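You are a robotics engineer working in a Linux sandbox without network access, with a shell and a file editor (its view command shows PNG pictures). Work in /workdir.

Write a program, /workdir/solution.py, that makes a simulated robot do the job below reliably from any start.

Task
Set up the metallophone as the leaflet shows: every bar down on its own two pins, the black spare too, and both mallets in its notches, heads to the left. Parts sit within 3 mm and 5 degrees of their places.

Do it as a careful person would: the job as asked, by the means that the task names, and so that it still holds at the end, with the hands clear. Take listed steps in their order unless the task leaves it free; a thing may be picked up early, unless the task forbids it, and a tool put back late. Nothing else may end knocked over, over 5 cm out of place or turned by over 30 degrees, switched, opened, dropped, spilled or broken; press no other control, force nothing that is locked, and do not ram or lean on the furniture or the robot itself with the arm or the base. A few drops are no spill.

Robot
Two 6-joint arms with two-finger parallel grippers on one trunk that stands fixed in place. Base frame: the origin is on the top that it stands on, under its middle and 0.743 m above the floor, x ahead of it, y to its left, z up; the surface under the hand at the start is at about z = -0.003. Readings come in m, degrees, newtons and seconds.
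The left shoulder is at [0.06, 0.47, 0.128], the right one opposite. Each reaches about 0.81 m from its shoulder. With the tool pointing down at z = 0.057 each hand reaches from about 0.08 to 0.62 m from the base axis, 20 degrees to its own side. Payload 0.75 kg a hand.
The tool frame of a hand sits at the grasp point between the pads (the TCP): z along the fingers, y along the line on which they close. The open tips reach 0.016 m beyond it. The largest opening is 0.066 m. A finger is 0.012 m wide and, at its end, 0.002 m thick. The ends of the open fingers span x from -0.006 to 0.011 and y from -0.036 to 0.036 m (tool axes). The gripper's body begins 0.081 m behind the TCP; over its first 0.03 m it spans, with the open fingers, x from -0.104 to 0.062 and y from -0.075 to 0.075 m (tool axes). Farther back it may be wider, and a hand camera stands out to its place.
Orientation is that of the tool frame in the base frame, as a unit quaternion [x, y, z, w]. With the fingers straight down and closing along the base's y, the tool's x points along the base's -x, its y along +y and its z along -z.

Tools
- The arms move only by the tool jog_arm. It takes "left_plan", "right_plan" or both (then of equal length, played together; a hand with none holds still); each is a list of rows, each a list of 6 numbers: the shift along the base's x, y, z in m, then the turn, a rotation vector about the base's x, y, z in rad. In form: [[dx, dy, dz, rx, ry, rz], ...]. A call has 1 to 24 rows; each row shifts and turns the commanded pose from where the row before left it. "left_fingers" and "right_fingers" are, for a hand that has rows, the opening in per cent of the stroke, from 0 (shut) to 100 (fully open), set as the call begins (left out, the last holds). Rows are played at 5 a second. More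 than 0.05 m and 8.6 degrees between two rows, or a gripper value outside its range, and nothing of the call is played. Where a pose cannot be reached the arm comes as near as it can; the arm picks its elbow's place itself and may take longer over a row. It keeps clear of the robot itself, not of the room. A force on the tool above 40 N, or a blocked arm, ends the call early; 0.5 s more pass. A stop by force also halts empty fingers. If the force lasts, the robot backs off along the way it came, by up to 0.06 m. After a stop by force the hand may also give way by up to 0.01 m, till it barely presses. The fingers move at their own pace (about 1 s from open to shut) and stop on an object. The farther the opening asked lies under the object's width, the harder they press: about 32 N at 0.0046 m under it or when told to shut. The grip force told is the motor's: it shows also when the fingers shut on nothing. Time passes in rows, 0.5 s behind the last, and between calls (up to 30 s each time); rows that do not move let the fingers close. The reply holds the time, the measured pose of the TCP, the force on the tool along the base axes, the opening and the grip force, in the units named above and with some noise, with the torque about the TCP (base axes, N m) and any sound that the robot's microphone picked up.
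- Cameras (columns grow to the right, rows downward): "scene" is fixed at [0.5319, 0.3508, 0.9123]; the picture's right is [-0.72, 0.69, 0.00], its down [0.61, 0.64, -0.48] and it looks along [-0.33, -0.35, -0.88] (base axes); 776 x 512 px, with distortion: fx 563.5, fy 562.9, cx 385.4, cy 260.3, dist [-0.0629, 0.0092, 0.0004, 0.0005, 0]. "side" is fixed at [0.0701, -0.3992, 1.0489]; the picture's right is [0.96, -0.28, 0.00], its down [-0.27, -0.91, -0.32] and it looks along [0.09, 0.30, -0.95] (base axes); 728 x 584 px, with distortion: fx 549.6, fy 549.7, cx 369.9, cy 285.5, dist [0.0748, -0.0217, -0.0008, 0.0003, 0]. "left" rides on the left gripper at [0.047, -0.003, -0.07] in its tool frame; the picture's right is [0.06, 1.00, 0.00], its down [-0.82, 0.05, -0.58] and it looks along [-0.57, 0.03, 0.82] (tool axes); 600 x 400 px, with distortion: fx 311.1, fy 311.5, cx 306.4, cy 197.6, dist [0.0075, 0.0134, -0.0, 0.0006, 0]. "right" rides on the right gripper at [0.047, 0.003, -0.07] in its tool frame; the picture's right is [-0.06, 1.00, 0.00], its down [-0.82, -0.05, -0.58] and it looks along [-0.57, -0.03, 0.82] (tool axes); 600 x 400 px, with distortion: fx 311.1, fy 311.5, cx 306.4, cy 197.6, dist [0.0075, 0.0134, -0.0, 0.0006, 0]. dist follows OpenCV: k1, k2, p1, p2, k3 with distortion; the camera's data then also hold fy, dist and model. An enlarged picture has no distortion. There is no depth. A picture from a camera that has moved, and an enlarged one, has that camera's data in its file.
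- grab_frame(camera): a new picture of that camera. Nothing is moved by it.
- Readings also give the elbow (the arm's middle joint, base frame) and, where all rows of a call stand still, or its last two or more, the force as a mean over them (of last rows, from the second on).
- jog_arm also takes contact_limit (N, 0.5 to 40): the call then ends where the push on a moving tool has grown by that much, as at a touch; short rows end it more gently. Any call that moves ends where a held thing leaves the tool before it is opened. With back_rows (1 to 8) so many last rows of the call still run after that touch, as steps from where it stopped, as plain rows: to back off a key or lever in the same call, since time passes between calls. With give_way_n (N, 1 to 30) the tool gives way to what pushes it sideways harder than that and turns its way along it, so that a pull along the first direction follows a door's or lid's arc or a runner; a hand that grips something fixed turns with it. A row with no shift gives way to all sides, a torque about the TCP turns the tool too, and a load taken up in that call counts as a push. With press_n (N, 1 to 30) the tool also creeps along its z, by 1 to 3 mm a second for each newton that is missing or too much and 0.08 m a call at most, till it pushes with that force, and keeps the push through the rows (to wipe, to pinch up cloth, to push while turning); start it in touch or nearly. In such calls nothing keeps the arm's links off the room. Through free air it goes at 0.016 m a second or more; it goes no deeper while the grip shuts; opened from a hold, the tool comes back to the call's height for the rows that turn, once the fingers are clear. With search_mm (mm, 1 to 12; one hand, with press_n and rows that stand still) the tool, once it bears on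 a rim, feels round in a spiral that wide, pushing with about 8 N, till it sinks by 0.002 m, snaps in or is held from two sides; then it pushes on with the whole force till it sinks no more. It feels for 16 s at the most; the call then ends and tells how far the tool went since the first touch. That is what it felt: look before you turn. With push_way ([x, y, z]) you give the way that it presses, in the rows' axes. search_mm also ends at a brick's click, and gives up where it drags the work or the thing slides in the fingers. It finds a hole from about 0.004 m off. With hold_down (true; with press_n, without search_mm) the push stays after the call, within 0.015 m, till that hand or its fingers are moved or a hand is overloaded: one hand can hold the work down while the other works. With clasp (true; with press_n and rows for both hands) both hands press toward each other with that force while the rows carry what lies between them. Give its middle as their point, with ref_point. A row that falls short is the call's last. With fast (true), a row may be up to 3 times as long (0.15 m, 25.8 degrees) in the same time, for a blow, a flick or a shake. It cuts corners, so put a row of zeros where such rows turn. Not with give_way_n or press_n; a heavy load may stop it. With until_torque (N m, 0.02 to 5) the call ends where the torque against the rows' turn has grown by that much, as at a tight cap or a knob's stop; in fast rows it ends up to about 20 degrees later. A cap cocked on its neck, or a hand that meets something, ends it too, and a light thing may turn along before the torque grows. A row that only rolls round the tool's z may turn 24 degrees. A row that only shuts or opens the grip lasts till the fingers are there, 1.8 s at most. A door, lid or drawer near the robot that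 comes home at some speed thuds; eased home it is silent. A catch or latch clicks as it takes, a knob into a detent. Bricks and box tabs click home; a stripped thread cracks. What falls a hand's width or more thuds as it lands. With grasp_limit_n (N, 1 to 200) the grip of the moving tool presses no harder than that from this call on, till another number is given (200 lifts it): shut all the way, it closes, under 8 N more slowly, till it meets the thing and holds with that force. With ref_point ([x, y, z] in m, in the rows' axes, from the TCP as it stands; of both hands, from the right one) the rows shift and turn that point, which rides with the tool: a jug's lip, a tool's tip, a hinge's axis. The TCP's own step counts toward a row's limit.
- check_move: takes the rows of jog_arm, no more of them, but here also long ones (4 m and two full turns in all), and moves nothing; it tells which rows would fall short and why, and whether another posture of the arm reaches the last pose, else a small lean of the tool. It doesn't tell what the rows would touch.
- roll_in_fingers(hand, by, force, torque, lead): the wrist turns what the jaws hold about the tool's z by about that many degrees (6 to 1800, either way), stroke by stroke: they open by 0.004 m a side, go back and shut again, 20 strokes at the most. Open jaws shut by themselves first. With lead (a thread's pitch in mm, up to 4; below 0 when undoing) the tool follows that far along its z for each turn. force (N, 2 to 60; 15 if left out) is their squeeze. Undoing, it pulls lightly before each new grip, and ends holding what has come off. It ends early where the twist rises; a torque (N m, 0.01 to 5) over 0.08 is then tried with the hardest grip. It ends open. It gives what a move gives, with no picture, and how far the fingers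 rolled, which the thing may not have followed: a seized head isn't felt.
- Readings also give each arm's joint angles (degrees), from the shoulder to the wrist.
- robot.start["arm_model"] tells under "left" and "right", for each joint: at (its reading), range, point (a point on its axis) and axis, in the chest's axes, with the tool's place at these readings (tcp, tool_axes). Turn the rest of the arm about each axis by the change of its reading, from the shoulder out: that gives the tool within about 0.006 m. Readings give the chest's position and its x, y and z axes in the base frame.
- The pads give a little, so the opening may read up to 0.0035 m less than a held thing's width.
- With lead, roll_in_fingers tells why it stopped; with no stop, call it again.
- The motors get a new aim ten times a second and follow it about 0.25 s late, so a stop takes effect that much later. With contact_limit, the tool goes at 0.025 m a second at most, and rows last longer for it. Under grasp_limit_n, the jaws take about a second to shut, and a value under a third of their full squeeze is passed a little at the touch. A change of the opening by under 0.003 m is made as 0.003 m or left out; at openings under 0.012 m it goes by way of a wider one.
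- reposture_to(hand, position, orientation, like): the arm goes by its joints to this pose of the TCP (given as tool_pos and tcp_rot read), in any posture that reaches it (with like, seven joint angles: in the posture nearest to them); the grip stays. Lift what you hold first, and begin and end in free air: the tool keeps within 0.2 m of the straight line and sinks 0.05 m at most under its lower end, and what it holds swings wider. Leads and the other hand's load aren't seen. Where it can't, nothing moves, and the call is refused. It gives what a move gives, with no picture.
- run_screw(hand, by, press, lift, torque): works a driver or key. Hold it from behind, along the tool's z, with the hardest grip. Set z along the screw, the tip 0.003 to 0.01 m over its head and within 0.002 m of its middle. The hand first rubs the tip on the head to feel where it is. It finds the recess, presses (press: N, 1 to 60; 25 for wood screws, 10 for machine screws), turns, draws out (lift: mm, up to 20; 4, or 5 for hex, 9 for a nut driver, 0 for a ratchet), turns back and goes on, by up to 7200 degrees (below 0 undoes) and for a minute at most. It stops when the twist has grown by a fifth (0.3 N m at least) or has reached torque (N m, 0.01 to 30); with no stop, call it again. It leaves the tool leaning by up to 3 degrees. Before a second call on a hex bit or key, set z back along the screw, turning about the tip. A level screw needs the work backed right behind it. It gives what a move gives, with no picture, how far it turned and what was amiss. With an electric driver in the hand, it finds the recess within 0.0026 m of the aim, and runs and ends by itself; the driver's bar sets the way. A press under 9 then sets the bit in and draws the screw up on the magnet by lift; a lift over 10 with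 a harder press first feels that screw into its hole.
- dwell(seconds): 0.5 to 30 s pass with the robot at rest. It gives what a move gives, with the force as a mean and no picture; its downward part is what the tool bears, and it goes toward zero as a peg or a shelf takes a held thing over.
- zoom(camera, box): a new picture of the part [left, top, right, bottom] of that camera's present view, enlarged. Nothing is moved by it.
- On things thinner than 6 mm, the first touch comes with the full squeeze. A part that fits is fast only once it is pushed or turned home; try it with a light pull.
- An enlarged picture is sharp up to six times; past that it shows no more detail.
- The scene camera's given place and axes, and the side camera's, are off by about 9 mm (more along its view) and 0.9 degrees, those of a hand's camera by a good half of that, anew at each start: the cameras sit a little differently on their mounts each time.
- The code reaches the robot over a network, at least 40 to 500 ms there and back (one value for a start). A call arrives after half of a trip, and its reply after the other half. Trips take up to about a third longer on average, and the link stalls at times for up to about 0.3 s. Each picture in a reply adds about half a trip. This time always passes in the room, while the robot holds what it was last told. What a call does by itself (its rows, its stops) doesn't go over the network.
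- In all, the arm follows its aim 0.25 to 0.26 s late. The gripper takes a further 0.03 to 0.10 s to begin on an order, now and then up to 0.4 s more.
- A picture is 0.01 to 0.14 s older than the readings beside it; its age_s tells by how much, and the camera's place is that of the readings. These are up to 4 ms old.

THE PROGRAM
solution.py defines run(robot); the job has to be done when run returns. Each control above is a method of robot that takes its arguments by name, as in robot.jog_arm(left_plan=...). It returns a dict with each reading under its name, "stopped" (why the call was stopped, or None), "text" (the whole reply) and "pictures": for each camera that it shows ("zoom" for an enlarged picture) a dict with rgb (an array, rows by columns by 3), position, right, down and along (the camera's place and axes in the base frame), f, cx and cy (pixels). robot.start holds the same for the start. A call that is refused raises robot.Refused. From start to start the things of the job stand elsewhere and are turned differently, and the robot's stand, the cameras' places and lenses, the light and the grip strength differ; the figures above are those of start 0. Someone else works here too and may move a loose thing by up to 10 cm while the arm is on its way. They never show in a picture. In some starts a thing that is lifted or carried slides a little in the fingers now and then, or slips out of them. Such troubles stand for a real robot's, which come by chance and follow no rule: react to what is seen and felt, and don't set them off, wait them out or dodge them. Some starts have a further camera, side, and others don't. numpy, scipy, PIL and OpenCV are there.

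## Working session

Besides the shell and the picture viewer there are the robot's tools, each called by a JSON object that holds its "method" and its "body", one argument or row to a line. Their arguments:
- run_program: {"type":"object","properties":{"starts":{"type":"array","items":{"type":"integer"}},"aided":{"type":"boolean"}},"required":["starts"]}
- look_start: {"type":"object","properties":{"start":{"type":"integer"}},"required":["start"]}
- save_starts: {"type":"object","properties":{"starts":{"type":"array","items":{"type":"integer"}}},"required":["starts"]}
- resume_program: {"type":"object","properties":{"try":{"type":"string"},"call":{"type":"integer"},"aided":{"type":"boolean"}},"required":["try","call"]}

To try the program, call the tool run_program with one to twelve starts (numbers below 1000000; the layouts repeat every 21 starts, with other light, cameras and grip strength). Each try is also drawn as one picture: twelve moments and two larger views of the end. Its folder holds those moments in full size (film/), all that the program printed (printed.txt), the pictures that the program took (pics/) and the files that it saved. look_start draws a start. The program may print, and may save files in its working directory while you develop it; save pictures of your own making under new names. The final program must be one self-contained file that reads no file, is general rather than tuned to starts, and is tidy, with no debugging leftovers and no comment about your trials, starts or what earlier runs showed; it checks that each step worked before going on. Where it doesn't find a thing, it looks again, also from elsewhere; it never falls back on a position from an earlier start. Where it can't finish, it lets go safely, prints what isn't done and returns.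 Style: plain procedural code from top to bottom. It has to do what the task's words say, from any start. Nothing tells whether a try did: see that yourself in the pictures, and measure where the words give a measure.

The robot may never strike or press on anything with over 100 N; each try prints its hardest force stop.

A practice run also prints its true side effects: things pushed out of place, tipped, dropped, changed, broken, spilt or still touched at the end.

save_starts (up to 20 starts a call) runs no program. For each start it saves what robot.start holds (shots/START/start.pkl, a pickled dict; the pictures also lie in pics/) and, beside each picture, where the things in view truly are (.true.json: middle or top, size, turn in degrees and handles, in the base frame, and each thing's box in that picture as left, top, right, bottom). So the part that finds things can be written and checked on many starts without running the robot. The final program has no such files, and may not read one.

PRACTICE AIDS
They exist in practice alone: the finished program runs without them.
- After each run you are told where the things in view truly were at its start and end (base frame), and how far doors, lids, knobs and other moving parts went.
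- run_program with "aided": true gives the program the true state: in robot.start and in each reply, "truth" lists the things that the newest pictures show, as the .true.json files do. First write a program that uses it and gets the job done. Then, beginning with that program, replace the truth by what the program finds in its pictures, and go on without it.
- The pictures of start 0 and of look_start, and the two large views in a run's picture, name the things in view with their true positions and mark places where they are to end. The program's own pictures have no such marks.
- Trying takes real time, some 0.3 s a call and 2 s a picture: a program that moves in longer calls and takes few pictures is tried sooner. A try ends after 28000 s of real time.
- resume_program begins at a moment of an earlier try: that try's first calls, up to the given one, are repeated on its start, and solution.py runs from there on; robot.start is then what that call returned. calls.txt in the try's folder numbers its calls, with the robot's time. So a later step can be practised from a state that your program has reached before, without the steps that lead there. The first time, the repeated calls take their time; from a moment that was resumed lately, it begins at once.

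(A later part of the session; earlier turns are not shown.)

```bash
cd /workdir && cat src/e_find.py src/f_sight.py
```

```text
# ---------------------------------------------------------------- finding the things in a picture

HUES = {'red': 3, 'orange': 24, 'yellow': 47, 'green': 120, 'teal': 183, 'blue': 224, 'purple': 268}
TABLE = np.array([[-0.15, -0.68], [0.78, 0.68]])


def top_view(view, area, height, step):
    """A level plane as seen from above: three channels of tone and one that is 1 where the picture shows it."""
    x, y = (np.arange(low, high, step) for low, high in np.transpose(area))
    points = moved(inv(view.T), np.stack(np.broadcast_arrays(x[None], y[:, None], height), -1)).astype(np.float32)
    pixels = project(view, points)
    seen = in_sight(view, pixels) & (points[..., 2] > 0.4 * norm(points))
    image = np.dstack([sample(cv2.GaussianBlur(view.tone, (0, 0), 0.6), pixels), seen.astype(np.float32)])
    return SimpleNamespace(image=image, corner=np.asarray(area[0]), step=step, height=height)


def strips(top, centres, yaws, across, along):
    """The top view on a grid (mm) about each of many places; the axes are place, along, across, channel."""
    side, way = np.c_[np.cos(yaws), np.sin(yaws)], np.c_[-np.sin(yaws), np.cos(yaws)]
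    offsets = way[:, None, None] * np.reshape(along, (-1, 1, 1)) + side[:, None, None] * np.reshape(across, (-1, 1))
    return sample(top.image, (centres[:, None, None] + offsets * MM - top.corner) / top.step)


def apart(places, scores, distance, count):
    """Indices of the best places that lie at least some distance from each other."""
    order, kept = np.argsort(-scores), []
    while len(order) and len(kept) < count:
        kept.append(order[0])
        order = order[norm(places[order] - places[order[0]]) > distance]
    return np.array(kept, int)


def bar_signs(top, centres, yaws, along):
    """Row by row along supposed bars: both sides show, an end shows, a hole or letter shows; and the tone there."""
    grid = strips(top, centres, yaws, (-17, -13, -7.2, 0, 7.2, 13, 17), along)
    far_left, near_left, left, middle, right, near_right, far_right = np.moveaxis(grid[..., :3], 2, 0)
    sides = np.minimum(np.maximum(norm(left - near_left), norm(left - far_left)),
                       np.maximum(norm(right - near_right), norm(right - far_right))) - norm(left - right)
    end = np.minimum(*(norm(np.roll(line, 2, 1) - np.roll(line, -2, 1)) for line in (left, right))) - 0.04
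    peak = (end.clip(0) / cv2.dilate(end.clip(0.01), np.ones((1, 7), np.uint8))) ** 2
    inside = (left + right) / 2
    spot = norm(middle - inside) - norm(left - right) / 2 - 0.03
    signs = np.stack([np.clip(sides / 0.15, 0, 1), np.clip(end / 0.15, 0, 1) * peak, np.clip(spot / 0.1, 0, 1)], -1)
    seen = grid[:, :, 1:-1, 3].min(2) > 0.99
    return np.where(seen[..., None], signs, np.float32([0.45, 0.05, 0.05])), inside, seen


def bar_pattern(length, along):
    """Weights of those signs for a bar of this length (mm)."""
    reach = np.abs(along)
    ends, holes, letter = np.abs(reach - length / 2), np.abs(reach - NODE * length), reach < 5
    bare = (reach < length / 2 - 6) & (reach > 10)
    parts = [(0, 0.4, reach < length / 2), (0, -0.1, (reach > length / 2 + 3) & (ends < 14)), (1, 0.3, ends < 1.6),
             (1, -0.8, bare), (2, 0.2, holes < 1.6), (2, 0.15, letter), (2, -0.4, bare & (holes > 6))]
    weights = np.zeros((len(along), 3), np.float32)
    for channel, weight, rows in parts:
        weights[:, channel] += weight * rows / rows.sum()
    return weights


def colour_misfit(tones, colour, white):
    """0 where a tone is that of a bar of this colour, rising to 1 where it can't be."""
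    rgb = (np.exp(tones @ np.linalg.inv(OPPONENT.T)) - 14).clip(1) / white
    hue, strength, bright = cv2.cvtColor(rgb[None].astype(np.float32), cv2.COLOR_RGB2HSV)[0].T
    if colour == 'black':
        return np.clip((strength - 0.3) / 0.25, 0, 1) + np.clip((bright - 0.6) / 0.3, 0, 1)
    off = np.abs((hue - HUES[colour] + 180) % 360 - 180) / (7 if HUES[colour] < 60 else 13)
    return np.clip(0.08 * off ** 2, 0, 1) + np.clip((0.3 - strength) / 0.15, 0, 1)


def white_of(view):
    """The colour of the light, taken from the pale parts of a picture."""
    pixels = view.rgb[::4, ::4].reshape(-1, 3).astype(float) + 1
    pale = pixels[pixels.min(1) >= np.percentile(pixels.min(1), 88)].mean(0)
    return pale.mean() * (pale / pale.mean()) ** 0.5


def letter_way(view, T, bar):
    """Above 0 if the bar's letter stands as T has it, below 0 if it stands on its head, 0 if it can't be read."""
    x, y = np.meshgrid(np.arange(-8, 8.1, 0.5), np.arange(9, -9.1, -0.5))
    pixels = project(view, moved(inv(view.T) @ T, np.stack([x, y, x * 0 + BAR_THICK / 2], -1) * MM))
    patch = sample(view.tone, pixels)
    ink = norm(patch - np.median(patch[[0, -1]], (0, 1)))
    if not in_sight(view, pixels[4:-4, 4:-4]).all() or ink.max() < 0.1:
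        return 0.0
    drawn = cv2.putText(np.zeros((120, 220), np.uint8), bar.letter, (15, 100), cv2.FONT_HERSHEY_SIMPLEX, 3.5, 255, 13)
    crops = []
    for image in (ink, drawn):
        left, high, wide, tall = cv2.boundingRect((image > 0.5 * image.max()).astype(np.uint8))
        crop = cv2.resize(image[high:high + tall, left:left + wide].astype(np.float32), (12, 12), interpolation=cv2.INTER_AREA)
        crops.append((crop - crop[::-1, ::-1]).ravel())
    return float(unit(crops[0]) @ unit(crops[1]))


def find_bars(view, area, bars, height):
    """Where each of these bars seems to lie within an area of the table: a list of (bar, pose, score)."""
    top = top_view(view, area, height, 1.25 * MM)
    smooth = cv2.GaussianBlur(top.image[..., :3], (0, 0), 0.8)
    dx, dy = (cv2.Sobel(smooth, cv2.CV_32F, *order) / 8 for order in ((1, 0), (0, 1)))
    twice = [cv2.GaussianBlur(part.sum(2), (0, 0), 3) for part in (2 * dx * dy, dx * dx - dy * dy)]
    edges = cv2.Canny(np.int16(dx * 1000), np.int16(dy * 1000), 15, 30, L2gradient=True)
    at = np.argwhere((edges > 0) & (top.image[..., 3] > 0))
    if len(at) < 30:
        return []
    row, column = at[np.random.default_rng(0).permutation(len(at))[:min(len(at) // 2, 15000)]].T
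    yaws = np.tile(np.arctan2(*twice)[row, column] / 2, 2)
    centres = np.tile(np.c_[column, row] * top.step + top.corner, (2, 1))
    centres += np.c_[np.cos(yaws), np.sin(yaws)] * np.repeat([1, -1], len(row))[:, None] * BAR_WIDTH / 2 * MM
    signs, inside, seen = bar_signs(top, centres, yaws, np.linspace(-33, 33, 10))
    white, tones = white_of(view), np.median(inside, 1)
    uneven = np.median(norm(inside - tones[:, None]), 1)
    best = []
    for colour in {bar.colour for bar in bars}:
        merit = signs[..., 0].mean(1) - 4 * uneven - colour_misfit(tones, colour, white) - 0.3 * (1 - seen.mean(1))
        best += [k for k in apart(centres, merit, 0.018, 14) if merit[k] > 0.1]
    if not best:
        return []
    best = np.unique(best)
    shift, swing = (part.ravel() for part in np.meshgrid(np.array([-1.5, 0, 1.5]) * MM, np.arange(-4, 4.1, 1.6) * DEG))
    yaws = (yaws[best, None] + swing).ravel()
    centres = np.repeat(centres[best], len(shift), 0) + np.c_[np.cos(yaws), np.sin(yaws)] * np.tile(shift, len(best))[:, None]
    along = np.arange(-170, 170.1, 1.25)
    signs, inside, seen = bar_signs(top, centres, yaws, along)
    found = []
    for bar in bars:
        middles = along[np.abs(along) < min(bar.length / MM / 2, 70)]
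        patterns = np.array([bar_pattern(bar.length / MM, along - middle).ravel() for middle in middles])
        scores = signs.reshape(len(signs), -1) @ patterns.T
        middle = middles[scores.argmax(1)]
        rows = np.rint((middle[:, None] + np.linspace(-0.43, 0.43, 14) * bar.length / MM - along[0]) / 1.25).astype(int)
        rows = (np.arange(len(rows))[:, None], rows)
        tones = np.ma.median(np.ma.masked_array(inside[rows], np.repeat(~seen[rows][..., None], 3, 2)), 1).filled(0)
        scores = scores.max(1) - 0.5 * colour_misfit(tones, bar.colour, white)
        places = centres + np.c_[-np.sin(yaws), np.cos(yaws)] * middle[:, None] * MM
        for k in apart(places, scores, 0.02, 2):
            found.append((bar, flat(*places[k], height - BAR_THICK / 2 * MM, yaws[k]), scores[k]))
    return best_claims(found, 0.015)


def best_claims(found, distance):
    """Of (thing, pose, score) entries, the best choice that has no thing twice and no two things in one place."""
    places, things, claims = [], [], {}
    for thing, T, score in sorted(found, key=lambda entry: -entry[2]):
        if score > 0.3:
            near = [k for k, (other, place) in enumerate(places) if gap_between(T, other, place) < distance]
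            places += [] if near else [(thing, T)]
            things += [] if thing.name in things else [thing.name]
            claims.setdefault((near[0] if near else len(places) - 1, things.index(thing.name)), (thing, T, score))
    worth = np.zeros((len(places), len(things)))
    for key, (_, _, score) in claims.items():
        worth[key] = score - 0.3
    return [claims[key] for key in zip(*linear_sum_assignment(-worth)) if key in claims]


def gap_between(T, other, place):
    """How far a pose is from the core of a thing that lies at some place."""
    x, y, _ = moved(inv(place), T[:3, 3])
    return np.hypot(x, max(abs(y) - 0.3 * other.length, 0) if other.is_bar else y)


def find_mallets(view, area, mallets, height):
    """Where mallets seem to lie, each a blue ball with a stick on it: a list of (mallet, pose, score)."""
    top, blueness = top_view(view, area, height, 1.25 * MM), np.float32([0, -0.25, -1])
    blue = np.clip(top.image[..., :3] @ blueness, -0.15, 0.3) * top.image[..., 3]
    blob = cv2.GaussianBlur(blue, (0, 0), 5) - cv2.GaussianBlur(blue, (0, 0), 10)
    peaks = np.argwhere((blob == cv2.dilate(blob, np.ones((11, 11), np.uint8))) & (blob > 0.05))
    found, yaws = [], np.arange(0, 360, 0.75) * DEG
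    circle = np.c_[np.cos(yaws), np.sin(yaws), 0 * yaws][::12]
    for row, column in peaks[np.argsort(-blob[tuple(peaks.T)])[:16]]:
        centre = np.array([column, row]) * top.step + top.corner
        head = moved(inv(view.T), [*centre, height])
        facing = circle @ turn(np.cross(UP, unit(head))).T
        rings = sample(view.tone, project(view, head + np.reshape([3, 7, 15, 19], (4, 1, 1)) * MM * facing))
        rings = np.clip(rings @ blueness / 0.15, 0, 1).mean(1)
        roundness = rings[:2].mean() - rings[2:].mean()
        if roundness < 0.6:
            continue
        grid = strips(top, np.tile(centre, (len(yaws), 1)), yaws, np.arange(-10, 10.1, 2), np.arange(22, 225, 7))
        line = grid[:, :, 3:8, :3]
        one, two = line - grid[:, :, 0:5, :3], line - grid[:, :, 6:11, :3]
        ridge = np.clip(np.sqrt(np.sum(one * two, -1).clip(0)) / 0.08, 0, 1)
        ridge *= (norm(line - np.median(line, 1, keepdims=True)) < 0.2) & (line[..., 2] > 0.15)
        ridge *= line[..., 0] > np.percentile(view.tone[::4, ::4, 0], 90) - 0.35
        merit = np.where(grid[:, :, 3:8, 3] > 0.99, ridge, 0.35).mean(1)
        k, shift = np.unravel_index(merit.argmax(), merit.shape)
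        T = flat(*centre, height, yaws[k]) @ pose(((shift - 2) * MM, 0, 0))
        found += [(mallet, T, merit[k, shift] * min(1, roundness + 0.1)) for mallet in mallets]
    return best_claims(found, 0.012)


def find_frame(view, area, shape):
    """The frame's pose and the fit that backs it, or None."""
    step, size, redness = 2.5 * MM, 180, np.float32([-0.15, 1, -0.4])
    top = top_view(view, np.add(area, [[-size / 2 * step], [size / 2 * step]]), FELT * MM, step)

    def detail(image):
        return np.clip(cv2.GaussianBlur(image, (0, 0), 1) - cv2.GaussianBlur(image, (0, 0), 4), -0.1, 0.1)

    drawn = np.full((size, size), tone(COLOURS['wood']) @ redness, np.float32)
    for s in sorted((s for s in shape if s.kind == 'box'), key=lambda s: s.c[2]):
        corners = (s.c + np.array([(1, 1, 1), (1, -1, 1), (-1, -1, 1), (-1, 1, 1)]) @ s.A.T)[:, :2] / step + size / 2
        cv2.fillConvexPoly(drawn, np.int32(corners * 16), float(tone(COLOURS[s.colour]) @ redness), shift=4)
    seen = cv2.erode(top.image[..., 3], np.ones((5, 5), np.uint8))
    image, drawn, places, scores = detail(top.image[..., :3] @ redness) * seen, detail(drawn), [], []
    for yaw in np.arange(0, 360, 2.5):
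        pattern = cv2.warpAffine(drawn, cv2.getRotationMatrix2D((size / 2, size / 2), -yaw, 1), (size, size))
        _, score, _, at = cv2.minMaxLoc(cv2.matchTemplate(image, pattern, cv2.TM_CCORR))
        places.append([*(np.add(at, size / 2) * step + top.corner), 0.1 * np.cos(yaw * DEG), 0.1 * np.sin(yaw * DEG)])
        scores.append(score)
    places, fits = np.array(places), []
    for x, y, cos, sin in places[apart(places, np.array(scores), 0.012, 4)]:
        T = flat(x, y, 0, np.arctan2(sin, cos))
        fits.append(fit_pose(view, inv(view.T) @ T, shape, doubt([9, 3, 5], [1.5, 1.5, 1.2], pose((0, 0.027, 0.04)))))
    fit = max(fits, key=lambda fit: fit.support * fit.count)
    return fit if fit.support > 0.5 and fit.count > 40 else None


# ---------------------------------------------------------------- keeping track of where the things are

SURE = 0.7
VANTAGES = [(-5, 0.22), (40, 0.22), (80, 0.22), (0, 0.42), (35, 0.42), (62, 0.42)]


def around(T, reach):
    return np.array([T[:2, 3] - reach, T[:2, 3] + reach])


def scenery(job, but=None):
    """The frame with the parts that sit on it, in the frame's axes."""
    seated = [part for part in job.parts if part.rest is not None and part is not but]
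    return job.frame_shape + [s for part in seated for s in placed(part.shape, part.rest, 0.1)]


def over_frame(job, T, margin):
    return np.all(np.abs(moved(inv(job.frame), T[:3, 3])[:2]) < np.add((0.19, 0.118), margin))


def take_turn(job, arm):
    for other in job.arms:
        if other is not arm:
            park(other)


def fixed_views(job):
    for camera in job.cameras:
        yield view_of(job.robot.grab_frame(camera=camera)['pictures'][camera])


def all_views(job, near=None):
    """Pictures of the table, one by one: from the fixed cameras, then from the hands, nearest to a pose first."""
    for arm in job.arms:
        park(arm)
    yield from fixed_views(job)
    posts = [(arm, upright(arm, azimuth * DEG, radius, 0.25)) for arm in job.arms for azimuth, radius in VANTAGES]
    if near is not None:
        posts.sort(key=lambda post: norm(moved(post[1], (-0.09, 0, 0.25)) - near[:3, 3]))
    for arm, T in posts:
        take_turn(job, arm)
        travel(arm, T, None if arm.held else STROKE)
        yield look(arm)


def locate_frame(job):
    for view in all_views(job, flat(MIDDLE, 0, 0)):
        fit = find_frame(view, TABLE, scenery(job))
        if fit is not None:
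            T = view.T @ fit.T
            job.frame, job.frame_in_doubt = flat(*T[:2, 3], 0, yaw_of(T)), False
            for arm in job.arms:
                arm.adrift = True
            return
    raise Setback('the frame is not to be seen')


def sight_frame(job, arm, view, scale):
    """Fits the frame in a hand's picture and corrects the arm's offsets by it; tells whether the frame was there."""
    covers = [] if arm.held is None else placed(arm.held.shape, inv(arm.mount) @ arm.grip)
    for part in job.parts:
        if part.rest is None and part is not arm.held and part.score >= SURE and over_frame(job, part.T, 0):
            covers += placed(part.shape, inv(view.T) @ part.T)
    fits = []
    for wide in (3.5, 6) if arm.adrift else (scale, 3):
        cov = doubt(3 * wide, 0.8 * wide, inv(job.frame) @ tool_pose(arm))
        fits.append(fit_pose(view, inv(view.T) @ job.frame, scenery(job), cov, covers))
        if fits[0].support > 0.68:
            break
    fit = fits[-1] if fits[-1].support > fits[0].support + 0.1 else fits[0]
    if fit.support < (0.5 if fit is fits[0] and not arm.adrift else 0.6) or fit.count < 20 or fit.off > 6:
        return False
    view.T, arm.adrift = job.frame @ inv(fit.T), False
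    arm.offset = solve_joints(arm, view.T @ inv(arm.mount), arm.joints + arm.offset) - arm.joints
    return True


def need_frame(job, arm, view, scale):
    if not sight_frame(job, arm, view, scale):
        job.frame_in_doubt = True
        raise Setback('the frame is not where it was')


def calibrate(job, arm):
    """Finds how the camera sits on the hand, by the fingers, and how the arm's readings err, by the frame."""
    take_turn(job, arm)
    x, y, _ = (job.frame[:3, 3] - arm.points[1]) * [1, -np.sign(arm.points[1, 1]), 1]
    fits, seen = [], 0
    for swing, short, height in ((0, 0.12, 0.2), (-6, 0.09, 0.16), (0, 0.06, 0.13)):
        radius = min(np.hypot(x, y) - short, 0.53)
        travel(arm, upright(arm, min(np.arctan2(y, x) + swing * DEG, 72 * DEG), radius, height), STROKE)
        view = look(arm)
        view.hidden[:] = 0
        cov = doubt(np.array([4, 3.5, 6]), 0.4, arm.told_mount)
        fits.append(fit_pose(view, inv(arm.told_mount), finger_outline(arm.width), cov))
        best = max(fit.support for fit in fits)
        errors = [twist_of(inv(fit.T @ arm.told_mount)) for fit in fits if fit.support > 0.8 * best]
        arm.mount = arm.told_mount @ twist(np.median(errors, 0))
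        view.T = tool_pose(arm) @ arm.mount
        hide_fingers(view, arm.mount, arm.width)
        seen += sight_frame(job, arm, view, 1.2)
    if seen < 2:
        job.frame_in_doubt = True
        raise Setback('the %s hand does not see the frame where it should be' % arm.name)
    arm.calibrated = True


def spot(job, view, area, part, height):
    """Runs the finder for all parts of one kind; a list of (part, pose, score) for those that are still loose."""
    if part.is_bar:
        found = find_bars(view, area, [other for other in job.parts if other.is_bar], height + part.thick / 2)
        return [(bar, T @ flat(0, 0, 0, np.pi * (letter_way(view, T, bar) < 0)), score) for bar, T, score in found
                if bar.rest is None]
    mallets = sorted((other for other in job.parts if not other.is_bar), key=lambda other: other is not part)
    taken = [job.frame @ other.rest for other in mallets if other.rest is not None]
    found = [(T, score) for _, T, score in find_mallets(view, area, mallets, height)
             if all(norm(T[:2, 3] - seat[:2, 3]) > 0.018 for seat in taken)]
    found.sort(key=lambda entry: -entry[1] if part.T is None else norm(entry[0][:2, 3] - part.T[:2, 3]))
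    return [(mallet, T, score) for mallet, (T, score) in zip(mallets, found) if mallet.rest is None]


def note_places(job, view, part, heights):
    for height in heights:
        for thing, T, score in spot(job, view, TABLE, part, height):
            if score > thing.score and all(norm(T[:2, 3] - place) > 0.015 for place in thing.ruled_out):
                thing.T, thing.score = T, score


def search(job, part):
    """Looks for a part from one place after another till it is fairly sure where that lies."""
    near, part.score = part.T, 0.0
    for view in all_views(job, near):
        note_places(job, view, part, (0.018,) if near is None else (0.003, 0.018, 0.034, 0.052))
        if part.score >= SURE:
            return
    if part.score < 0.5 or part.T[0, 3] > job.frame[0, 3] + 0.25:
        part.score, part.ruled_out = 0.0, []
        raise Setback('the %s is not to be seen' % part.name)
    part.score = SURE


def fit_part(job, view, part, T, shift, tilt, depth=0):
    """Fits a part expected at T; that may be off by shift and tilt in its own axes, and by depth along the line of sight."""
    others = placed(scenery(job, part), inv(view.T) @ job.frame) if over_frame(job, T, 0.1) else []
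    middle = part.keys.mean(0) * 0.6
    cov = doubt(np.array(shift), np.array(tilt) * [1, 1 if part.is_bar else 0.01, 1], pose(middle))
    sight = unit(moved(inv(T), view.T[:3, 3]) - middle) * depth * MM
    cov[:3, :3] += np.outer(sight, sight)
    fit = fit_pose(view, inv(view.T) @ T, part.shape, cov, others, 'wood' if part.is_bar else 'shade')
    fit.T = view.T @ fit.T
    fit.found = fit.support > 0.55 and fit.count > 12 and fit.off < 6
    if fit.found:
        backing = [fit.good[fit.edges.owner == k] for k in range(len(part.shape))]
        fit.found = all(good.mean() > 0.35 for good in backing if len(good) > 9)
    return fit


def level(T):
    """A part's pose rolled about its length till its cross axis is level."""
    across = unit(np.cross(T[:3, 1], UP))
    return pose(T[:3, 3], np.array([across, T[:3, 1], np.cross(across, T[:3, 1])]).T)


def sight_part(job, view, part):
    """Finds a loose part near where it is believed to be in a hand's picture, and its neighbours too."""
    best, seen = None, []
    for height in (*(part.T[2, 3] + np.array([0, 9, -9]) * MM), 0.003, 0.034, 0.052, None):
        if height is None:
            found, fits = [], [fit_part(job, view, part, part.T, (7, 8, 8), (10, 5, 6))]
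        else:
            found = spot(job, view, around(part.T, 0.19), part, height)
            fits = [fit_part(job, view, part, T, (2, 3, 2), (7, 3, 1.5), 8) for thing, T, _ in found if thing is part]
        for fit in fits:
            if fit.found and (best is None or merit_of(fit) > merit_of(best)):
                best, seen = fit, found
        if best is not None and merit_of(best) > 0.72:
            break
    if best is None:
        return False
    part.T, part.score = level(best.T), 1.0
    for thing, T, score in seen:
        if thing is not part and score > 0.5 and gap_between(T, part, part.T) < 0.07:
            fit = fit_part(job, view, thing, T, (2, 3, 2), (10, 3, 1.5), 8)
            if fit.found:
                thing.T, thing.score = level(fit.T), max(thing.score, score)
    return True


def sight_again(job, arm, part):
    """Brings the pose of a part under the open hand up to date; tells whether it showed."""
    view = look(arm)
    for wide in (1, 2.5):
        fit = fit_part(job, view, part, part.T, (2 * wide, 2 * wide, 2), (2 * wide, 2, wide), 3 * wide)
        if fit.found:
            part.T = level(fit.T)
            return True
    return False


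def read_letter(view, part):
    if part.is_bar and letter_way(view, part.T, part) < -0.3:
        part.T = part.T @ flat(0, 0, 0, np.pi)


def sight_load(job, arm, view, scale):
    """Measures how the held part sits in the fingers; it may have slid or tipped."""
    tool, fits = view.T @ inv(arm.mount), []
    for wide in (scale, 3, 8):
        shift, tilt = (0.7, 2.5 * wide, min(1.2 * wide, 4)), (3 * wide, 0.3, 0.7)
        fits.append(fit_part(job, view, arm.held, tool @ arm.grip, shift, tilt))
        if fits[-1].found and fits[-1].support > 0.75:
            break
    fit = max(fits, key=lambda fit: fit.found + fit.support + 0.05 * (fit is fits[0]))
    if not fit.found:
        raise Setback('the %s is not seen in the fingers' % arm.held.name)
    arm.grip = inv(tool) @ fit.T


def misfit(part, T, goal):
    """How far a part's keys are from their places at a goal: the larger sideways miss, and their two heights."""
    miss = moved(T, part.keys) - moved(goal, part.keys)
    return norm(miss[:, :2]).max(), miss[:, 2]
```

```bash
cd /workdir && cat src/g_plan.py src/h_job.py src/z_debug.py
```

```text
# ---------------------------------------------------------------- choosing the arm, the grip and the way

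DEPTH, SLIM = 2 * MM, 5 * MM


def grips_for(part):
    """Tool poses in a part's axes, with the way that the camera faces along it and where along it the tips are."""
    places = np.arange(-18, 19, 6) if part.is_bar else np.arange(60, 171, 22)
    rolls = (0, -8, 8, -16, 16) if part.is_bar else (0, -12, 12, -24, 24)
    grips = []
    for way, place, pitch, roll in product((1, -1), places * MM, (0, -10, 10, -20, 20, -30, 30), rolls):
        R = turn((0, roll * DEG, 0)) @ turn((pitch * DEG, 0, 0)) @ turn(UP * -way * np.pi / 2) @ DOWN
        deep = part.thick / 2 + DEPTH + part.is_bar * part.width / 2 * np.sin(abs(roll) * DEG)
        grips.append((pose((0, place, 0), R) @ pose(UP * deep - TIP), way, place, roll))
    return [np.array(column) for column in zip(*grips)]


def room_for_fingers(tools, opening, width, shape):
    """For each tool pose, how near the fingers come to a shape as they go down and shut."""
    inside = [(x, y, 0) for x in (-5, 5) for y in np.linspace(width / 2, opening / 2, 3) / MM]
    outside = [(x * (5 + 0.27 * up) - 0.1 * up, opening / 2 / MM + 1.7 + 0.37 * up, -up) for x in (-1, 0, 1)
               for up in (0, 7, 15, 25, 40)]
    points = np.array([(x, side * y, z) for x, y, z in inside + outside for side in (-1, 1)]) * MM + TIP
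    points = np.einsum('nij,pj->npi', tools[:, :3, :3], points) + tools[:, None, :3, 3]
    middle = points.reshape(-1, 3).mean(0)
    near = [s for s in shape if distance_to([s], middle) < norm(points - middle).max() + 0.01]
    return distance_to(near, points).min(1)


def room_for_hand(job, tools):
    """For each tool pose, how near the gripper's body comes to the frame, the racks and the robot's own post."""
    bulk = placed([block(0, 20, 185, 95, 0, FELT + PIN_HEIGHT, 'wood', 0)], job.frame)
    bulk += [block(0, 0, 900, 900, 0, 28, 'wood', 0), block(0, 0, 45, 45, 0, 100, 'black', 0), block(-20, 0, 35, 20, 0, 400, 'black', 0)]
    body = np.array(list(product((-104, -50, 0, 62), (-75, 0, 75), (-81,)))) * MM
    return distance_to(bulk, np.einsum('nij,pj->npi', tools[:, :3, :3], body) + tools[:, None, :3, 3]).min(1)


def obstacles(job, part):
    """The solids that the fingers have to keep clear of, but for the flat tops that parts lie on."""
    loose = [other for other in job.parts if other is not part and other.rest is None and other.score >= 0.5]
    return placed(scenery(job, part)[1:], job.frame) + [s for other in loose for s in placed(other.shape, other.T)]


def stance_costs(job, part, T, grips, openings, use):
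    """For a part at T: what each grip costs with each arm (inf if that can't do it), and the best opening for it."""
    tools = T @ grips
    high = tools + pose(UP * max(TRAVEL - T[2, 3], 0.04)) - np.eye(4)
    reach = np.array([np.maximum(stretch(arm, tools), stretch(arm, high) - 6 * MM) for arm in job.arms])
    lean = np.arccos(np.clip(-tools[:, 2, 2], -1, 1))
    costs = np.where((reach < REACH - 3 * MM) & use, ((reach - 0.555).clip(0) / 0.035) ** 2 + (lean / (22 * DEG)) ** 2, np.inf)
    open_to, live = np.full(len(grips), openings[0]), np.isfinite(costs).any(0)
    if live.any():
        shape = obstacles(job, part)
        rooms = np.array([np.minimum(room_for_fingers(tools[live], opening, part.width, shape), (opening - part.width) / 2)
                          for opening in openings]).clip(None, 8 * MM)
        open_to[live] = np.array(openings)[rooms.argmax(0)]
        costs[:, live] += ((SLIM - rooms.max(0)).clip(0) / (3 * MM)) ** 2
        costs[:, live] += ((0.015 - room_for_hand(job, tools[live])).clip(0) / 0.007) ** 2
    return costs, open_to


def best_move(job, part, start, goals, seating):
    """The cheapest way to carry a part from a pose to one of some goals with one grip, or None."""
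    grips, ways, places, rolls = part.grips
    if part.is_bar:
        hole = part.keys[1, 1] - ways * places + TIP[0]
        liking = ((hole - 0.02) / 0.016) ** 2 + places * start[2, 1] / (1.5 * MM) + (rolls / 8) ** 2
    else:
        liking = ((places - 0.07) / 0.07) ** 2 + 2 * (ways < 0)
    liking = liking + sum(2 * (np.abs(places - place) < 7 * MM) for place in part.missed)
    use = (rolls == 0) | (not (seating and part.is_bar))
    taking, openings = stance_costs(job, part, start, grips, part.width + np.array([20, 13, 8, 5]) * MM, use)
    use = np.isfinite(taking).any(0)
    costs = np.array([taking + liking + stance_costs(job, part, goal, grips, [part.width + SLIM], use)[0] for goal in goals])
    for k, arm in enumerate(job.arms):
        facing = (start @ grips)[:, :3, 0] @ tool_pose(arm)[:3, 0]
        costs[:, k] += 0.6 if arm.parked else 0.25 * (1 - facing)
    for g, a, k in zip(*np.unravel_index(np.argsort(costs, None)[:150], costs.shape)):
        arm = job.arms[a]
        if np.isfinite(costs[g, a, k]) and all(joints_for(arm, T @ grips[k], 9 * DEG) is not None for T in (start, goals[g])):
            return SimpleNamespace(cost=costs[g, a, k], arm=arm, grip=grips[k], way=ways[k], place=places[k],
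                                   opening=openings[k], goal=inv(job.frame) @ goals[g], seating=seating, tries=0)
    return None


def seats_of(job, part):
    rolls = (0,) if part.is_bar else (0, -12, 12, -24, 24, -36, 36)
    return [job.frame @ part.seat @ pose(rotation=turn((0, roll * DEG, 0))) for roll in rolls]


def lay_bys(job, part):
    """Free places on the frame's board where a part can be laid down, the roomiest first."""
    x, y, yaw = (v.ravel() for v in np.meshgrid(np.arange(-150, 151, 10) * MM, np.arange(-100, -39, 6) * MM,
                                                np.arange(0, 180, 10) * DEG))
    half = norm(part.ends[1] - part.ends[0]) / 2
    local = [(a, b) for a in (-0.01, 0.01) for b in np.linspace(-half, half, 15)]
    across, along = np.array(local + [(a, b) for a in (-0.024, 0.024) for b in (-0.02, 0, 0.02)]).T
    cos, sin = np.cos(yaw)[:, None], np.sin(yaw)[:, None]
    points = np.stack(np.broadcast_arrays(x[:, None] + cos * across - sin * along, y[:, None] + sin * across + cos * along, 0.025), -1)
    low = [s for s in scenery(job, part)[1:] if s.colour != 'pin']
    room = np.minimum(distance_to(low, points).min(1), (y + 0.118 - 0.02 * np.abs(np.cos(yaw))) / 2).clip(None, 0.02)
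    best = [k for k in apart(np.c_[x, y, 0.06 * yaw], room - 0.02 * np.abs(x), 0.035, 9) if room[k] > 5 * MM]
    height = BOARD * MM + part.belly
    return [job.frame @ flat(x[k], y[k], height, yaw[k] + flip) @ pose(-part.ends.mean(0)) for k in best for flip in (0, np.pi)]


def plan_move(job, part):
    """Straight to the seat if one grip does that well, else by way of a place where it can be taken anew."""
    seats = seats_of(job, part)
    options = [best_move(job, part, part.T, seats, True)]
    if options[0] is None or options[0].cost > 9:
        for place in lay_bys(job, part):
            first = best_move(job, part, part.T, [place], False)
            second = first and best_move(job, part, place, seats, True)
            if second:
                first.cost += second.cost + 3
                options.append(first)
    options = [move for move in options if move]
    if not options:
        part.score = 0.0
        raise Setback('the %s is out of reach' % part.name)
    return min(options, key=lambda move: move.cost)


# ---------------------------------------------------------------- taking and setting down

def above(arm, T):
    """A tool pose raised to where the hand can come and go."""
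    return lifted(arm, T, max(TRAVEL, lowest_point(arm, T) + 0.05))


def hover_over(job, part, move):
    """Brings the open hand over a part so that its camera sees it, and takes a picture."""
    arm = move.arm
    take_turn(job, arm)
    ahead = 0.012 if part.is_bar else max(move.place - 0.012, 0) * (move.way < 0)
    for share in (1, 0.5, 0):
        T = above(arm, part.T @ pose((0, share * ahead * move.way, 0)) @ move.grip)
        if joints_for(arm, T) is not None:
            break
    travel(arm, T, STROKE)
    view = look(arm)
    if over_frame(job, part.T, 0):
        need_frame(job, arm, view, 1)
    return view


def note_seat(job, part, T):
    """Counts a part as done if this pose has it down in its seat."""
    aside, heights = misfit(part, T, job.frame @ part.seat)
    part.T, part.rest = level(T), None
    if aside < (2.6 if part.is_bar else 2.0) * MM and np.abs(heights).max() < 3.5 * MM:
        rest = inv(job.frame) @ T
        part.rest = flat(*rest[:2, 3], part.seat[2, 3], yaw_of(rest))


def inspect(job, part, move):
    """Looks at a part from above and brings what is known of it up to date."""
    view = hover_over(job, part, move)
    if misfit(part, part.T, job.frame @ part.seat)[0] < 6 * MM:
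        fit = fit_part(job, view, part, job.frame @ part.seat, (1, 1.5, 1), (1, 1, 1))
        if fit.found and fit.off < 4:
            return note_seat(job, part, fit.T)
    if not sight_part(job, view, part):
        part.ruled_out.append(part.T[:2, 3])
        part.score = 0.0
        raise Setback('the %s is not where it was seen' % part.name)
    read_letter(view, part)
    note_seat(job, part, part.T)


def holds(arm, part):
    return part.width - 5.2 * MM < arm.width < part.width + 2.5 * MM


def reach_for(job, part, move):
    """Brings the open fingers down on both sides of a part."""
    arm, clear = move.arm, UP * (part.thick + DEPTH + 0.012)
    if norm(step_between(tool_pose(arm), part.T @ move.grip) * [1, 1, 0, 0.1, 0.1, 0.1]) > 0.035:
        travel(arm, above(arm, part.T @ move.grip))
    for attempt in range(6):
        come_down(arm, shifted(part.T @ move.grip, clear), opening=move.opening)
        if not sight_again(job, arm, part):
            raise Setback('the %s is not seen under the hand' % part.name)
        miss = twist_of(inv(shifted(part.T @ move.grip, clear)) @ tool_pose(arm))
        if abs(miss[1]) < max((move.opening - part.width) / 3, 1.2 * MM) and norm(miss[:3]) < 9 * MM:
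            break
    for _ in range(3):
        before = tool_pose(arm)[2, 3]
        go(arm, part.T @ move.grip, 0.005, settle=3)
        sight_again(job, arm, part)
        short = (tool_pose(arm) - part.T @ move.grip)[2, 3]
        if -2.5 * MM < short < (2.0 + (before - tool_pose(arm)[2, 3] < 0.5 * MM)) * MM:
            break


def take(job, part, move):
    arm = move.arm
    reach_for(job, part, move)
    jog(arm, np.zeros((3, 6)), 0.0)
    if not holds(arm, part):
        part.missed.append(move.place)
        jog(arm, np.zeros((2, 6)), max(move.opening, arm.width + SLIM))
        raise Setback('the fingers did not get hold of the %s' % part.name)
    grip = inv(tool_pose(arm)) @ part.T
    along = unit(grip[:3, 1] * [1, 0, 1])
    across = np.array([0, np.sign(grip[1, 0]), 0]) if part.is_bar else unit(grip[:3, 0] - along * (along @ grip[:3, 0]))
    middle = moved(grip, (0, move.place, 0)) * [1, 0, 1] - along * move.place
    arm.held, arm.grip = part, pose(middle, np.array([across, along, np.cross(across, along)]).T)
    arm.move, move.source = move, arm.joints
    go(arm, shifted(tool_pose(arm), UP * 0.022), 0.006, settle=0)
    rise(arm)


def watch(job, arm, scale):
    """Where the held part is, seen together with the frame."""
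    if not holds(arm, arm.held):
        raise Setback('the %s has left the fingers' % arm.held.name)
    view = look(arm)
    sight_load(job, arm, view, scale)
    need_frame(job, arm, view, scale)
    return tool_pose(arm) @ arm.grip


def let_go(arm, opening):
    arm.held.T, arm.held = level(tool_pose(arm) @ arm.grip), None
    jog(arm, np.zeros((3, 6)), opening)
    go(arm, shifted(tool_pose(arm), UP * 0.02), 0.005, settle=0)
    rise(arm)


def slip_in(job, arm, goal):
    """Lowers the held part from right above its seat; tells whether the seat has taken it, and lifts it off if not."""
    part = arm.held
    for _ in range(2):
        go(arm, shifted(goal, UP * (part.entry - 7 * MM)) @ inv(arm.grip), 0.003)
        aside, heights = misfit(part, watch(job, arm, 0.6), goal)
        if aside < 2.5 * MM and heights.max() < part.entry - 3.5 * MM:
            go(arm, shifted(tool_pose(arm), -UP * (heights.mean() + 0.5 * MM)), 0.003, settle=2)
            return True
        if aside > 2 * MM:
            break
    go(arm, shifted(tool_pose(arm), UP * (part.entry + 8 * MM - heights.min())), 0.005)
    watch(job, arm, 1)
    return False


def seat_load(job, arm, goal):
    """Steers the held part till its keys are right above their seats, and sets it down there."""
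    part = arm.held
    for attempt in range(10):
        come_down(arm, shifted(goal, UP * (part.entry + 4.5 * MM)) @ inv(arm.grip), 0.85 if attempt else 1.0)
        aside, heights = misfit(part, watch(job, arm, 0.4 if attempt else 0.7), goal)
        lined_up = aside < (1.3 + 0.07 * attempt) * MM and np.ptp(heights) < 3 * MM and heights.max() < part.entry + 0.01
        if lined_up and slip_in(job, arm, goal):
            return let_go(arm, part.width + SLIM)
    raise Setback('the %s does not go into its seat' % part.name)


def lay_down(job, arm, T):
    """Lowers the hand over a place on the frame's board till it or its load touches, and lets go."""
    for height, pace in ((0.03, 0.012), (0, 0.005), (0, 0.003), (0, 0.003)):
        go(arm, shifted(T, UP * (BOARD * MM + height - lowest_point(arm, T))), pace, settle=3)
        if height:
            watch(job, arm, 0.7)
        elif lowest_point(arm, tool_pose(arm)) < (BOARD + 1.5) * MM:
            break
    let_go(arm, arm.held.width + 0.012)


def put_back(job, arm):
    """Returns the held part to where it was taken from."""
    take_turn(job, arm)
    T = tool_at(arm, arm.move.source + arm.offset)[0]
    arm.held.missed.append(arm.move.place)
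    travel(arm, above(arm, T))
    come_down(arm, shifted(T, UP * 0.012))
    go(arm, T, 0.004)
    let_go(arm, arm.move.opening)


def note_losses(job):
    """A part that has left the fingers is first looked for under the hand."""
    for arm in job.arms:
        if arm.held is not None and arm.width < arm.held.width - 5.2 * MM:
            T = tool_pose(arm) @ arm.grip
            arm.held.T = flat(*T[:2, 3], 0.03 if over_frame(job, T, 0) else 0.012, yaw_of(T))
            arm.held.ruled_out, arm.held = [], None


# ---------------------------------------------------------------- the job

def fetch(job, part):
    """Finds a part, looks at it closely and takes it, unless it sits in its seat or is for the other arm."""
    if part.score < SURE:
        search(job, part)
    first = plan_move(job, part)
    inspect(job, part, first)
    if part.rest is None:
        move = plan_move(job, part)
        if move.arm is first.arm:
            take(job, part, move)


def deliver(job, arm):
    """Takes the held part to its seat or to a place on the way."""
    part, move = arm.held, arm.move
    goal = job.frame @ move.goal
    take_turn(job, arm)
    travel(arm, above(arm, goal @ move.grip))
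    watch(job, arm, 1)
    if move.seating:
        seat_load(job, arm, goal)
        inspect(job, part, move)
    else:
        lay_down(job, arm, goal @ move.grip)


def advance(job, part):
    """One go at a part, from whatever state the last one has left."""
    for arm in job.arms:
        if arm.held is not None and (arm.held is not part or arm.move.tries >= 2):
            put_back(job, arm)
    if job.frame_in_doubt:
        locate_frame(job)
    for arm in job.arms:
        if not arm.calibrated:
            calibrate(job, arm)
    if all(arm.held is None for arm in job.arms):
        fetch(job, part)
    for arm in job.arms:
        if arm.held is part:
            arm.move.tries += 1
            deliver(job, arm)


def attempt(job, step, *details):
    """Runs a step and tells whether it went through."""
    try:
        step(job, *details)
        return True
    except (Setback, job.robot.Refused) as trouble:
        print('Setback:', trouble)
        note_losses(job)
        return False


def set_up(job, part):
    for _ in range(9):
        if part.rest is None:
            attempt(job, advance, part)


def review(job):
    """Looks over the whole instrument; a part that doesn't show in its seat is to be looked at closely again."""
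    locate_frame(job)
    doubted = [part for part in job.parts if part.rest is not None]
    for camera in job.cameras:
        wide = view_of(job.robot.start['pictures'][camera])
        corners = project(wide, moved(inv(wide.T) @ job.frame, list(product((-0.22, 0.22), (-0.15, 0.15), (0, 0.06)))))
        box = np.clip([corners.min(0), corners.max(0)], 0, wide.size - 1).astype(int).ravel().tolist()
        view = view_of(job.robot.zoom(camera=camera, box=box)['pictures']['zoom'])
        fit = fit_pose(view, inv(view.T) @ job.frame, scenery(job), doubt(np.array([12, 12, 8]), 1.2))
        view.T = job.frame @ inv(fit.T)
        for part in list(doubted) if fit.support > 0.5 else []:
            fit = fit_part(job, view, part, job.frame @ part.rest, (1, 1, 0.3), (0.3, 0.3, 0.7))
            if fit.found and misfit(part, fit.T, job.frame @ part.seat)[0] < 2.6 * MM:
                doubted = [other for other in doubted if other is not part]
        if not doubted:
            break
    for part in doubted:
        part.T, part.rest = job.frame @ part.rest, None


def stand_clear(job):
    for arm in job.arms:
        if arm.held is not None:
            put_back(job, arm)
    for arm in job.arms:
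        park(arm)


def run(robot):
    cameras = [camera for camera in ('side', 'scene') if camera in robot.start['pictures']]
    job = SimpleNamespace(robot=robot, arms=[make_arm(robot, 'left'), make_arm(robot, 'right')], cameras=cameras,
                          parts=leaflet_steps(), frame=None, frame_shape=frame_shape(), frame_in_doubt=True)
    for part in job.parts:
        part.grips = grips_for(part)
    for camera in cameras:
        note_places(job, view_of(robot.start['pictures'][camera]), job.parts[0], (0.014,))
    for part in job.parts:
        set_up(job, part)
    attempt(job, stand_clear)
    attempt(job, review)
    for part in job.parts:
        set_up(job, part)
    for _ in range(3):
        if attempt(job, stand_clear):
            break
    missing = [part.name for part in job.parts if part.rest is None]
    print('Not done: ' + ', '.join(missing) if missing else 'The metallophone is set up.')


# ---- development hooks
import pickle, sys, traceback, time as _time
np.set_printoptions(suppress=True, linewidth=200, precision=1)
DBG = SimpleNamespace(trace=None, fits=[], moves=[], pics=0, calls=0, t=0.0, job=None, depth=0, truth=[], t0=_time.time())
def tr(*a):
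    print('%4d %6.1f' % (DBG.calls, DBG.t), ' ' * DBG.depth, *a, file=DBG.trace, flush=True)
class Spy:
    def __init__(self, robot): self.r = robot; self.start = robot.start; self.Refused = robot.Refused
    def __getattr__(self, name):
        def call(**kw):
            out = getattr(self.r, name)(**kw); DBG.calls += 1; DBG.t = out.get('time', DBG.t)
            for p in out.get('pictures', {}).values(): DBG.pics += 1; p['n'] = DBG.calls
            if name == 'jog_arm':
                DBG.moves.append((DBG.calls, kw, {k: v for k, v in out.items() if k not in ('pictures', 'text', 'truth')}))
                if out['stopped'] or 'out of reach' in out['text']: tr('!!', out['stopped'], out['text'][:300].replace('\n', ' | '))
                extra = [k for k in out if 'sound' in k or 'heard' in k]
                if extra: tr('SOUND', [(k, out[k]) for k in extra])
            if 'truth' in out: DBG.truth.append((DBG.calls, out['truth']))
            return out
        return call
_view_of = view_of
def view_of(p):
    v = _view_of(p); v.n = p.get('n', 0); return v
_fit_pose = fit_pose
def fit_pose(view, T0, shape, cov, others=(), ground='table'):
    f = _fit_pose(view, T0, shape, cov, others, ground)
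    what = 'fingers' if shape[0].kind == 'line' else 'frame' if len(shape) > 9 else shape[0].colour
    slim = lambda S: [(s.kind, s.c.astype(np.float32), s.A.astype(np.float32), s.colour, s.trust, s.taper) for s in S]
    DBG.fits.append(dict(n=view.n, what=what, T0=T0, T=f.T.copy(), cov=cov, shape=slim(shape), others=slim(others), ground=ground, VT=view.T.copy(),
                         hidden=cv2.imencode('.png', view.hidden)[1], support=f.support, count=f.count, off=f.off, caller=sys._getframe(2).f_code.co_name))
    d = twist_of(inv(T0) @ f.T)
    back = ' '.join('%.1f' % f.good[f.edges.owner == k].mean() for k in range(len(shape)) if (f.edges.owner == k).any()) if len(shape) < 4 and f.count else ''
    tr('fit#%d %s sup %.2f n %d off %.1f' % (len(DBG.fits) - 1, what, f.support, f.count, f.off), d[:3] / MM, d[3:] / DEG, back)
    return f
def _wrap(name, after=None, before=None):
    inner = globals()[name]
    def outer(*a, **k):
        if before is not False: tr(name, *([before(*a, **k)] if before else []))
        DBG.depth += before is not False
        try: out = inner(*a, **k)
        finally: DBG.depth -= before is not False
        if after: after(out, *a, **k)
        return out
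    globals()[name] = outer
def _res(tag):
    def after(out, arm, T, *a, **k):
        d = step_between(T, tool_pose(arm)); tr(tag, arm.name[0], T[:3, 3] / MM, 'left', d[:3] / MM, d[3:] / DEG, 'w %.1f' % (arm.width / MM))
    return after
_wrap('go', _res('go'), False); _wrap('come_down', _res('down'), False); _wrap('travel', _res('travel'), False)
_wrap('misfit', lambda o, *a: tr('misfit %.2f' % (o[0] / MM), o[1] / MM), False)
_wrap('plan_move', lambda m, job, part: tr('plan', m.arm.name, 'cost %.1f way %d place %.0f open %.0f lean %.0f' % (m.cost, m.way, m.place / MM, m.opening / MM, np.degrees(np.arccos(min(1, -m.grip[2, 2])))), 'seat' if m.seating else 'RELAY'), False)
_wrap('spot', lambda o, job, view, area, part, h: tr('spot h %.0f' % (h / MM), ' '.join('%s:%.2f' % (t.name[0] + '-' + t.name.split()[1], s) for t, T, s in o)), False)
_wrap('calibrate', lambda o, job, arm: tr('mount', twist_of(arm.mount @ inv(arm.told_mount))[:3] / MM, 'offset', arm.offset / DEG))
_wrap('inspect', lambda o, job, part, m: tr('at', part.T[:3, 3] / MM, 'yaw %.1f tilt %.1f' % (yaw_of(part.T) / DEG, np.degrees(np.arcsin(part.T[2, 1]))), 'SEATED' if part.rest is not None else ''))
_wrap('slip_in', lambda o, *a: tr('slip_in', o), False)
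_wrap('sight_again', lambda o, job, arm, part: tr('tip', moved(inv(part.T) @ tool_pose(arm), TIP) / MM, o), False)
_wrap('sight_load', lambda o, job, arm, *a: tr('grip', moved(inv(arm.grip), TIP) / MM, 'w %.1f' % (arm.width / MM)), False)
for _n in ('take', 'deliver', 'seat_load', 'lay_down', 'let_go', 'put_back', 'locate_frame', 'search', 'review'): _wrap(_n)
_wrap('advance', None, lambda job, part: setattr(DBG, 'job', job) or '======== ' + part.name)
_Setback_init = Setback.__init__
LIMIT = 6
def _count(self, *a):
    tr('SETBACK', *a); _Setback_init(self, *a); DBG.setbacks = getattr(DBG, 'setbacks', 0) + 1
    if DBG.setbacks > LIMIT: raise KeyboardInterrupt
Setback.__init__ = _count
ONLY = None
_set_up = set_up
def set_up(job, part):
    if ONLY is None or job.parts.index(part) in ONLY: _set_up(job, part)
_run = run
def run(robot):
    DBG.trace = open('trace.txt', 'w')
    try: _run(Spy(robot))
    except KeyboardInterrupt: print('cut short by the setback limit')
    except Exception: traceback.print_exc(file=sys.stdout); raise
    finally:
        print('setbacks', getattr(DBG, 'setbacks', 0), 'calls', DBG.calls, 'pics', DBG.pics, 'robot time %.0f real %.0f' % (DBG.t, _time.time() - DBG.t0))
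        job = DBG.job
        state = job and dict(frame=job.frame, mounts=[a.mount for a in job.arms], offsets=[a.offset for a in job.arms], rest=[p.rest for p in job.parts])
        pickle.dump(dict(fits=DBG.fits, moves=DBG.moves, state=state, truth=DBG.truth), open('log.pkl', 'wb'))
```

```bash
cd /workdir && cat vw.py tr.sh build.py; ls runs; ls runs/016_start0 runs/016_start0/pics | head -30
```

```text
from dev import *
def load(run):
    d=glob.glob(f'/workdir/runs/{int(run):03d}_*')[0]
    L=pickle.load(open(d+'/log.pkl','rb')); L['dir']=d
    L['pics']={}
    calls=open(d+'/calls.txt').read().splitlines(); L['calls']=calls
    files=sorted(f for f in glob.glob(d+'/pics/*.png') if not os.path.basename(f).startswith('000_'))
    files.sort(key=lambda f:int(os.path.basename(f).split('_')[0]))
    jogs={m[0] for m in L['moves']}; last=max([f['n'] for f in L['fits']]+list(jogs))
    ns=[n for n in range(1,last+1) if n not in jogs]
    L['pics']=dict(zip(ns,files)); L['nfiles']=(len(ns),len(files))
    return L
def fat(S): return [SimpleNamespace(kind=k,c=c.astype(float),A=A.astype(float),colour=col,trust=t,taper=tp) for k,c,A,col,t,tp in S]
def view_for(L,f):
    v=view_of(loadpic(L['pics'][f['n']])); v.hidden=cv2.imdecode(f['hidden'],0); v.T=f['VT']; return v
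def refit(L,k,**kw):
    f=L['fits'][k]; v=view_for(L,f)
    return v,fit_pose(v,kw.get('T0',f['T0']),fat(f['shape']),kw.get('cov',f['cov']),fat(f['others']),kw.get('ground',f['ground']))
def logged(L,k,T=None):
    f=L['fits'][k]; v=view_for(L,f)
    T=f['T'] if T is None else T; sh,ot=fat(f['shape']),fat(f['others'])
    return v,refine_pose(v,T,T,np.eye(6)*1e-14,lambda X:edge_points(v,X,sh,ot,f['ground']))
if __name__=='__main__':
    L=load(sys.argv[1]); cols=int(sys.argv[2]); sc=float(sys.argv[3]); ims=[]
    for a in sys.argv[4:]:
        if a[0]=='p':
            v=view_of(loadpic(L['pics'][int(a[1:])])); ims.append(draw(v,[],sc,1.3,a)); continue
        R=[logged(L,int(k)) for k in a.split('+')]
        ims.append(draw(R[0][0],[r[1] for r in R],sc,1.3,' '.join('#%s %s %.2f'%(k,L['fits'][int(k)]['what'],L['fits'][int(k)]['support']) for k in a.split('+'))))
    sheet(ims,cols); print(L['nfiles'])
#!/bin/bash
# tr.sh run from to
awk -v a=$2 -v b=$3 '$1>=a && $1<=b' /workdir/runs/$1*/trace.txt | grep -v "grip \[" | sed 's/  */ /g' | cut -c1-${4:-150}
import glob,sys
s=''.join(open(f).read() for f in sorted(glob.glob('/workdir/src/[a-y]_*.py')))
if len(sys.argv)>1 and sys.argv[1]=='debug':
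    d=open('/workdir/src/z_debug.py').read()
    if len(sys.argv)>2: d=d.replace('ONLY = None','ONLY = '+sys.argv[2])
    if len(sys.argv)>3: d=d.replace('LIMIT = 6','LIMIT = '+sys.argv[3])
    s+=d
compile(s,'solution.py','exec'); open('/workdir/solution.py','w').write(s); print(len(s.splitlines()),'lines')
003_start3
004_start9
005_start6
006_start18
007_start12
008_start12
009_start12
010_start12
011_start12
012_start12
013_start12
014_start12
015_start12
016_start0
016_start1
runs/016_start0:
calls.txt
film
film.png
log.pkl
pics
printed.txt
solution.py
trace.txt

runs/016_start0/pics:
000_left.json
000_left.png
000_right.json
000_right.png
000_scene.json
000_scene.png
000_side.json
000_side.png
004_side.json
004_side.png
007_left.json
007_left.png
009_left.json
009_left.png
012_left.json
012_left.png
016_right.json
016_right.png
019_right.json
```

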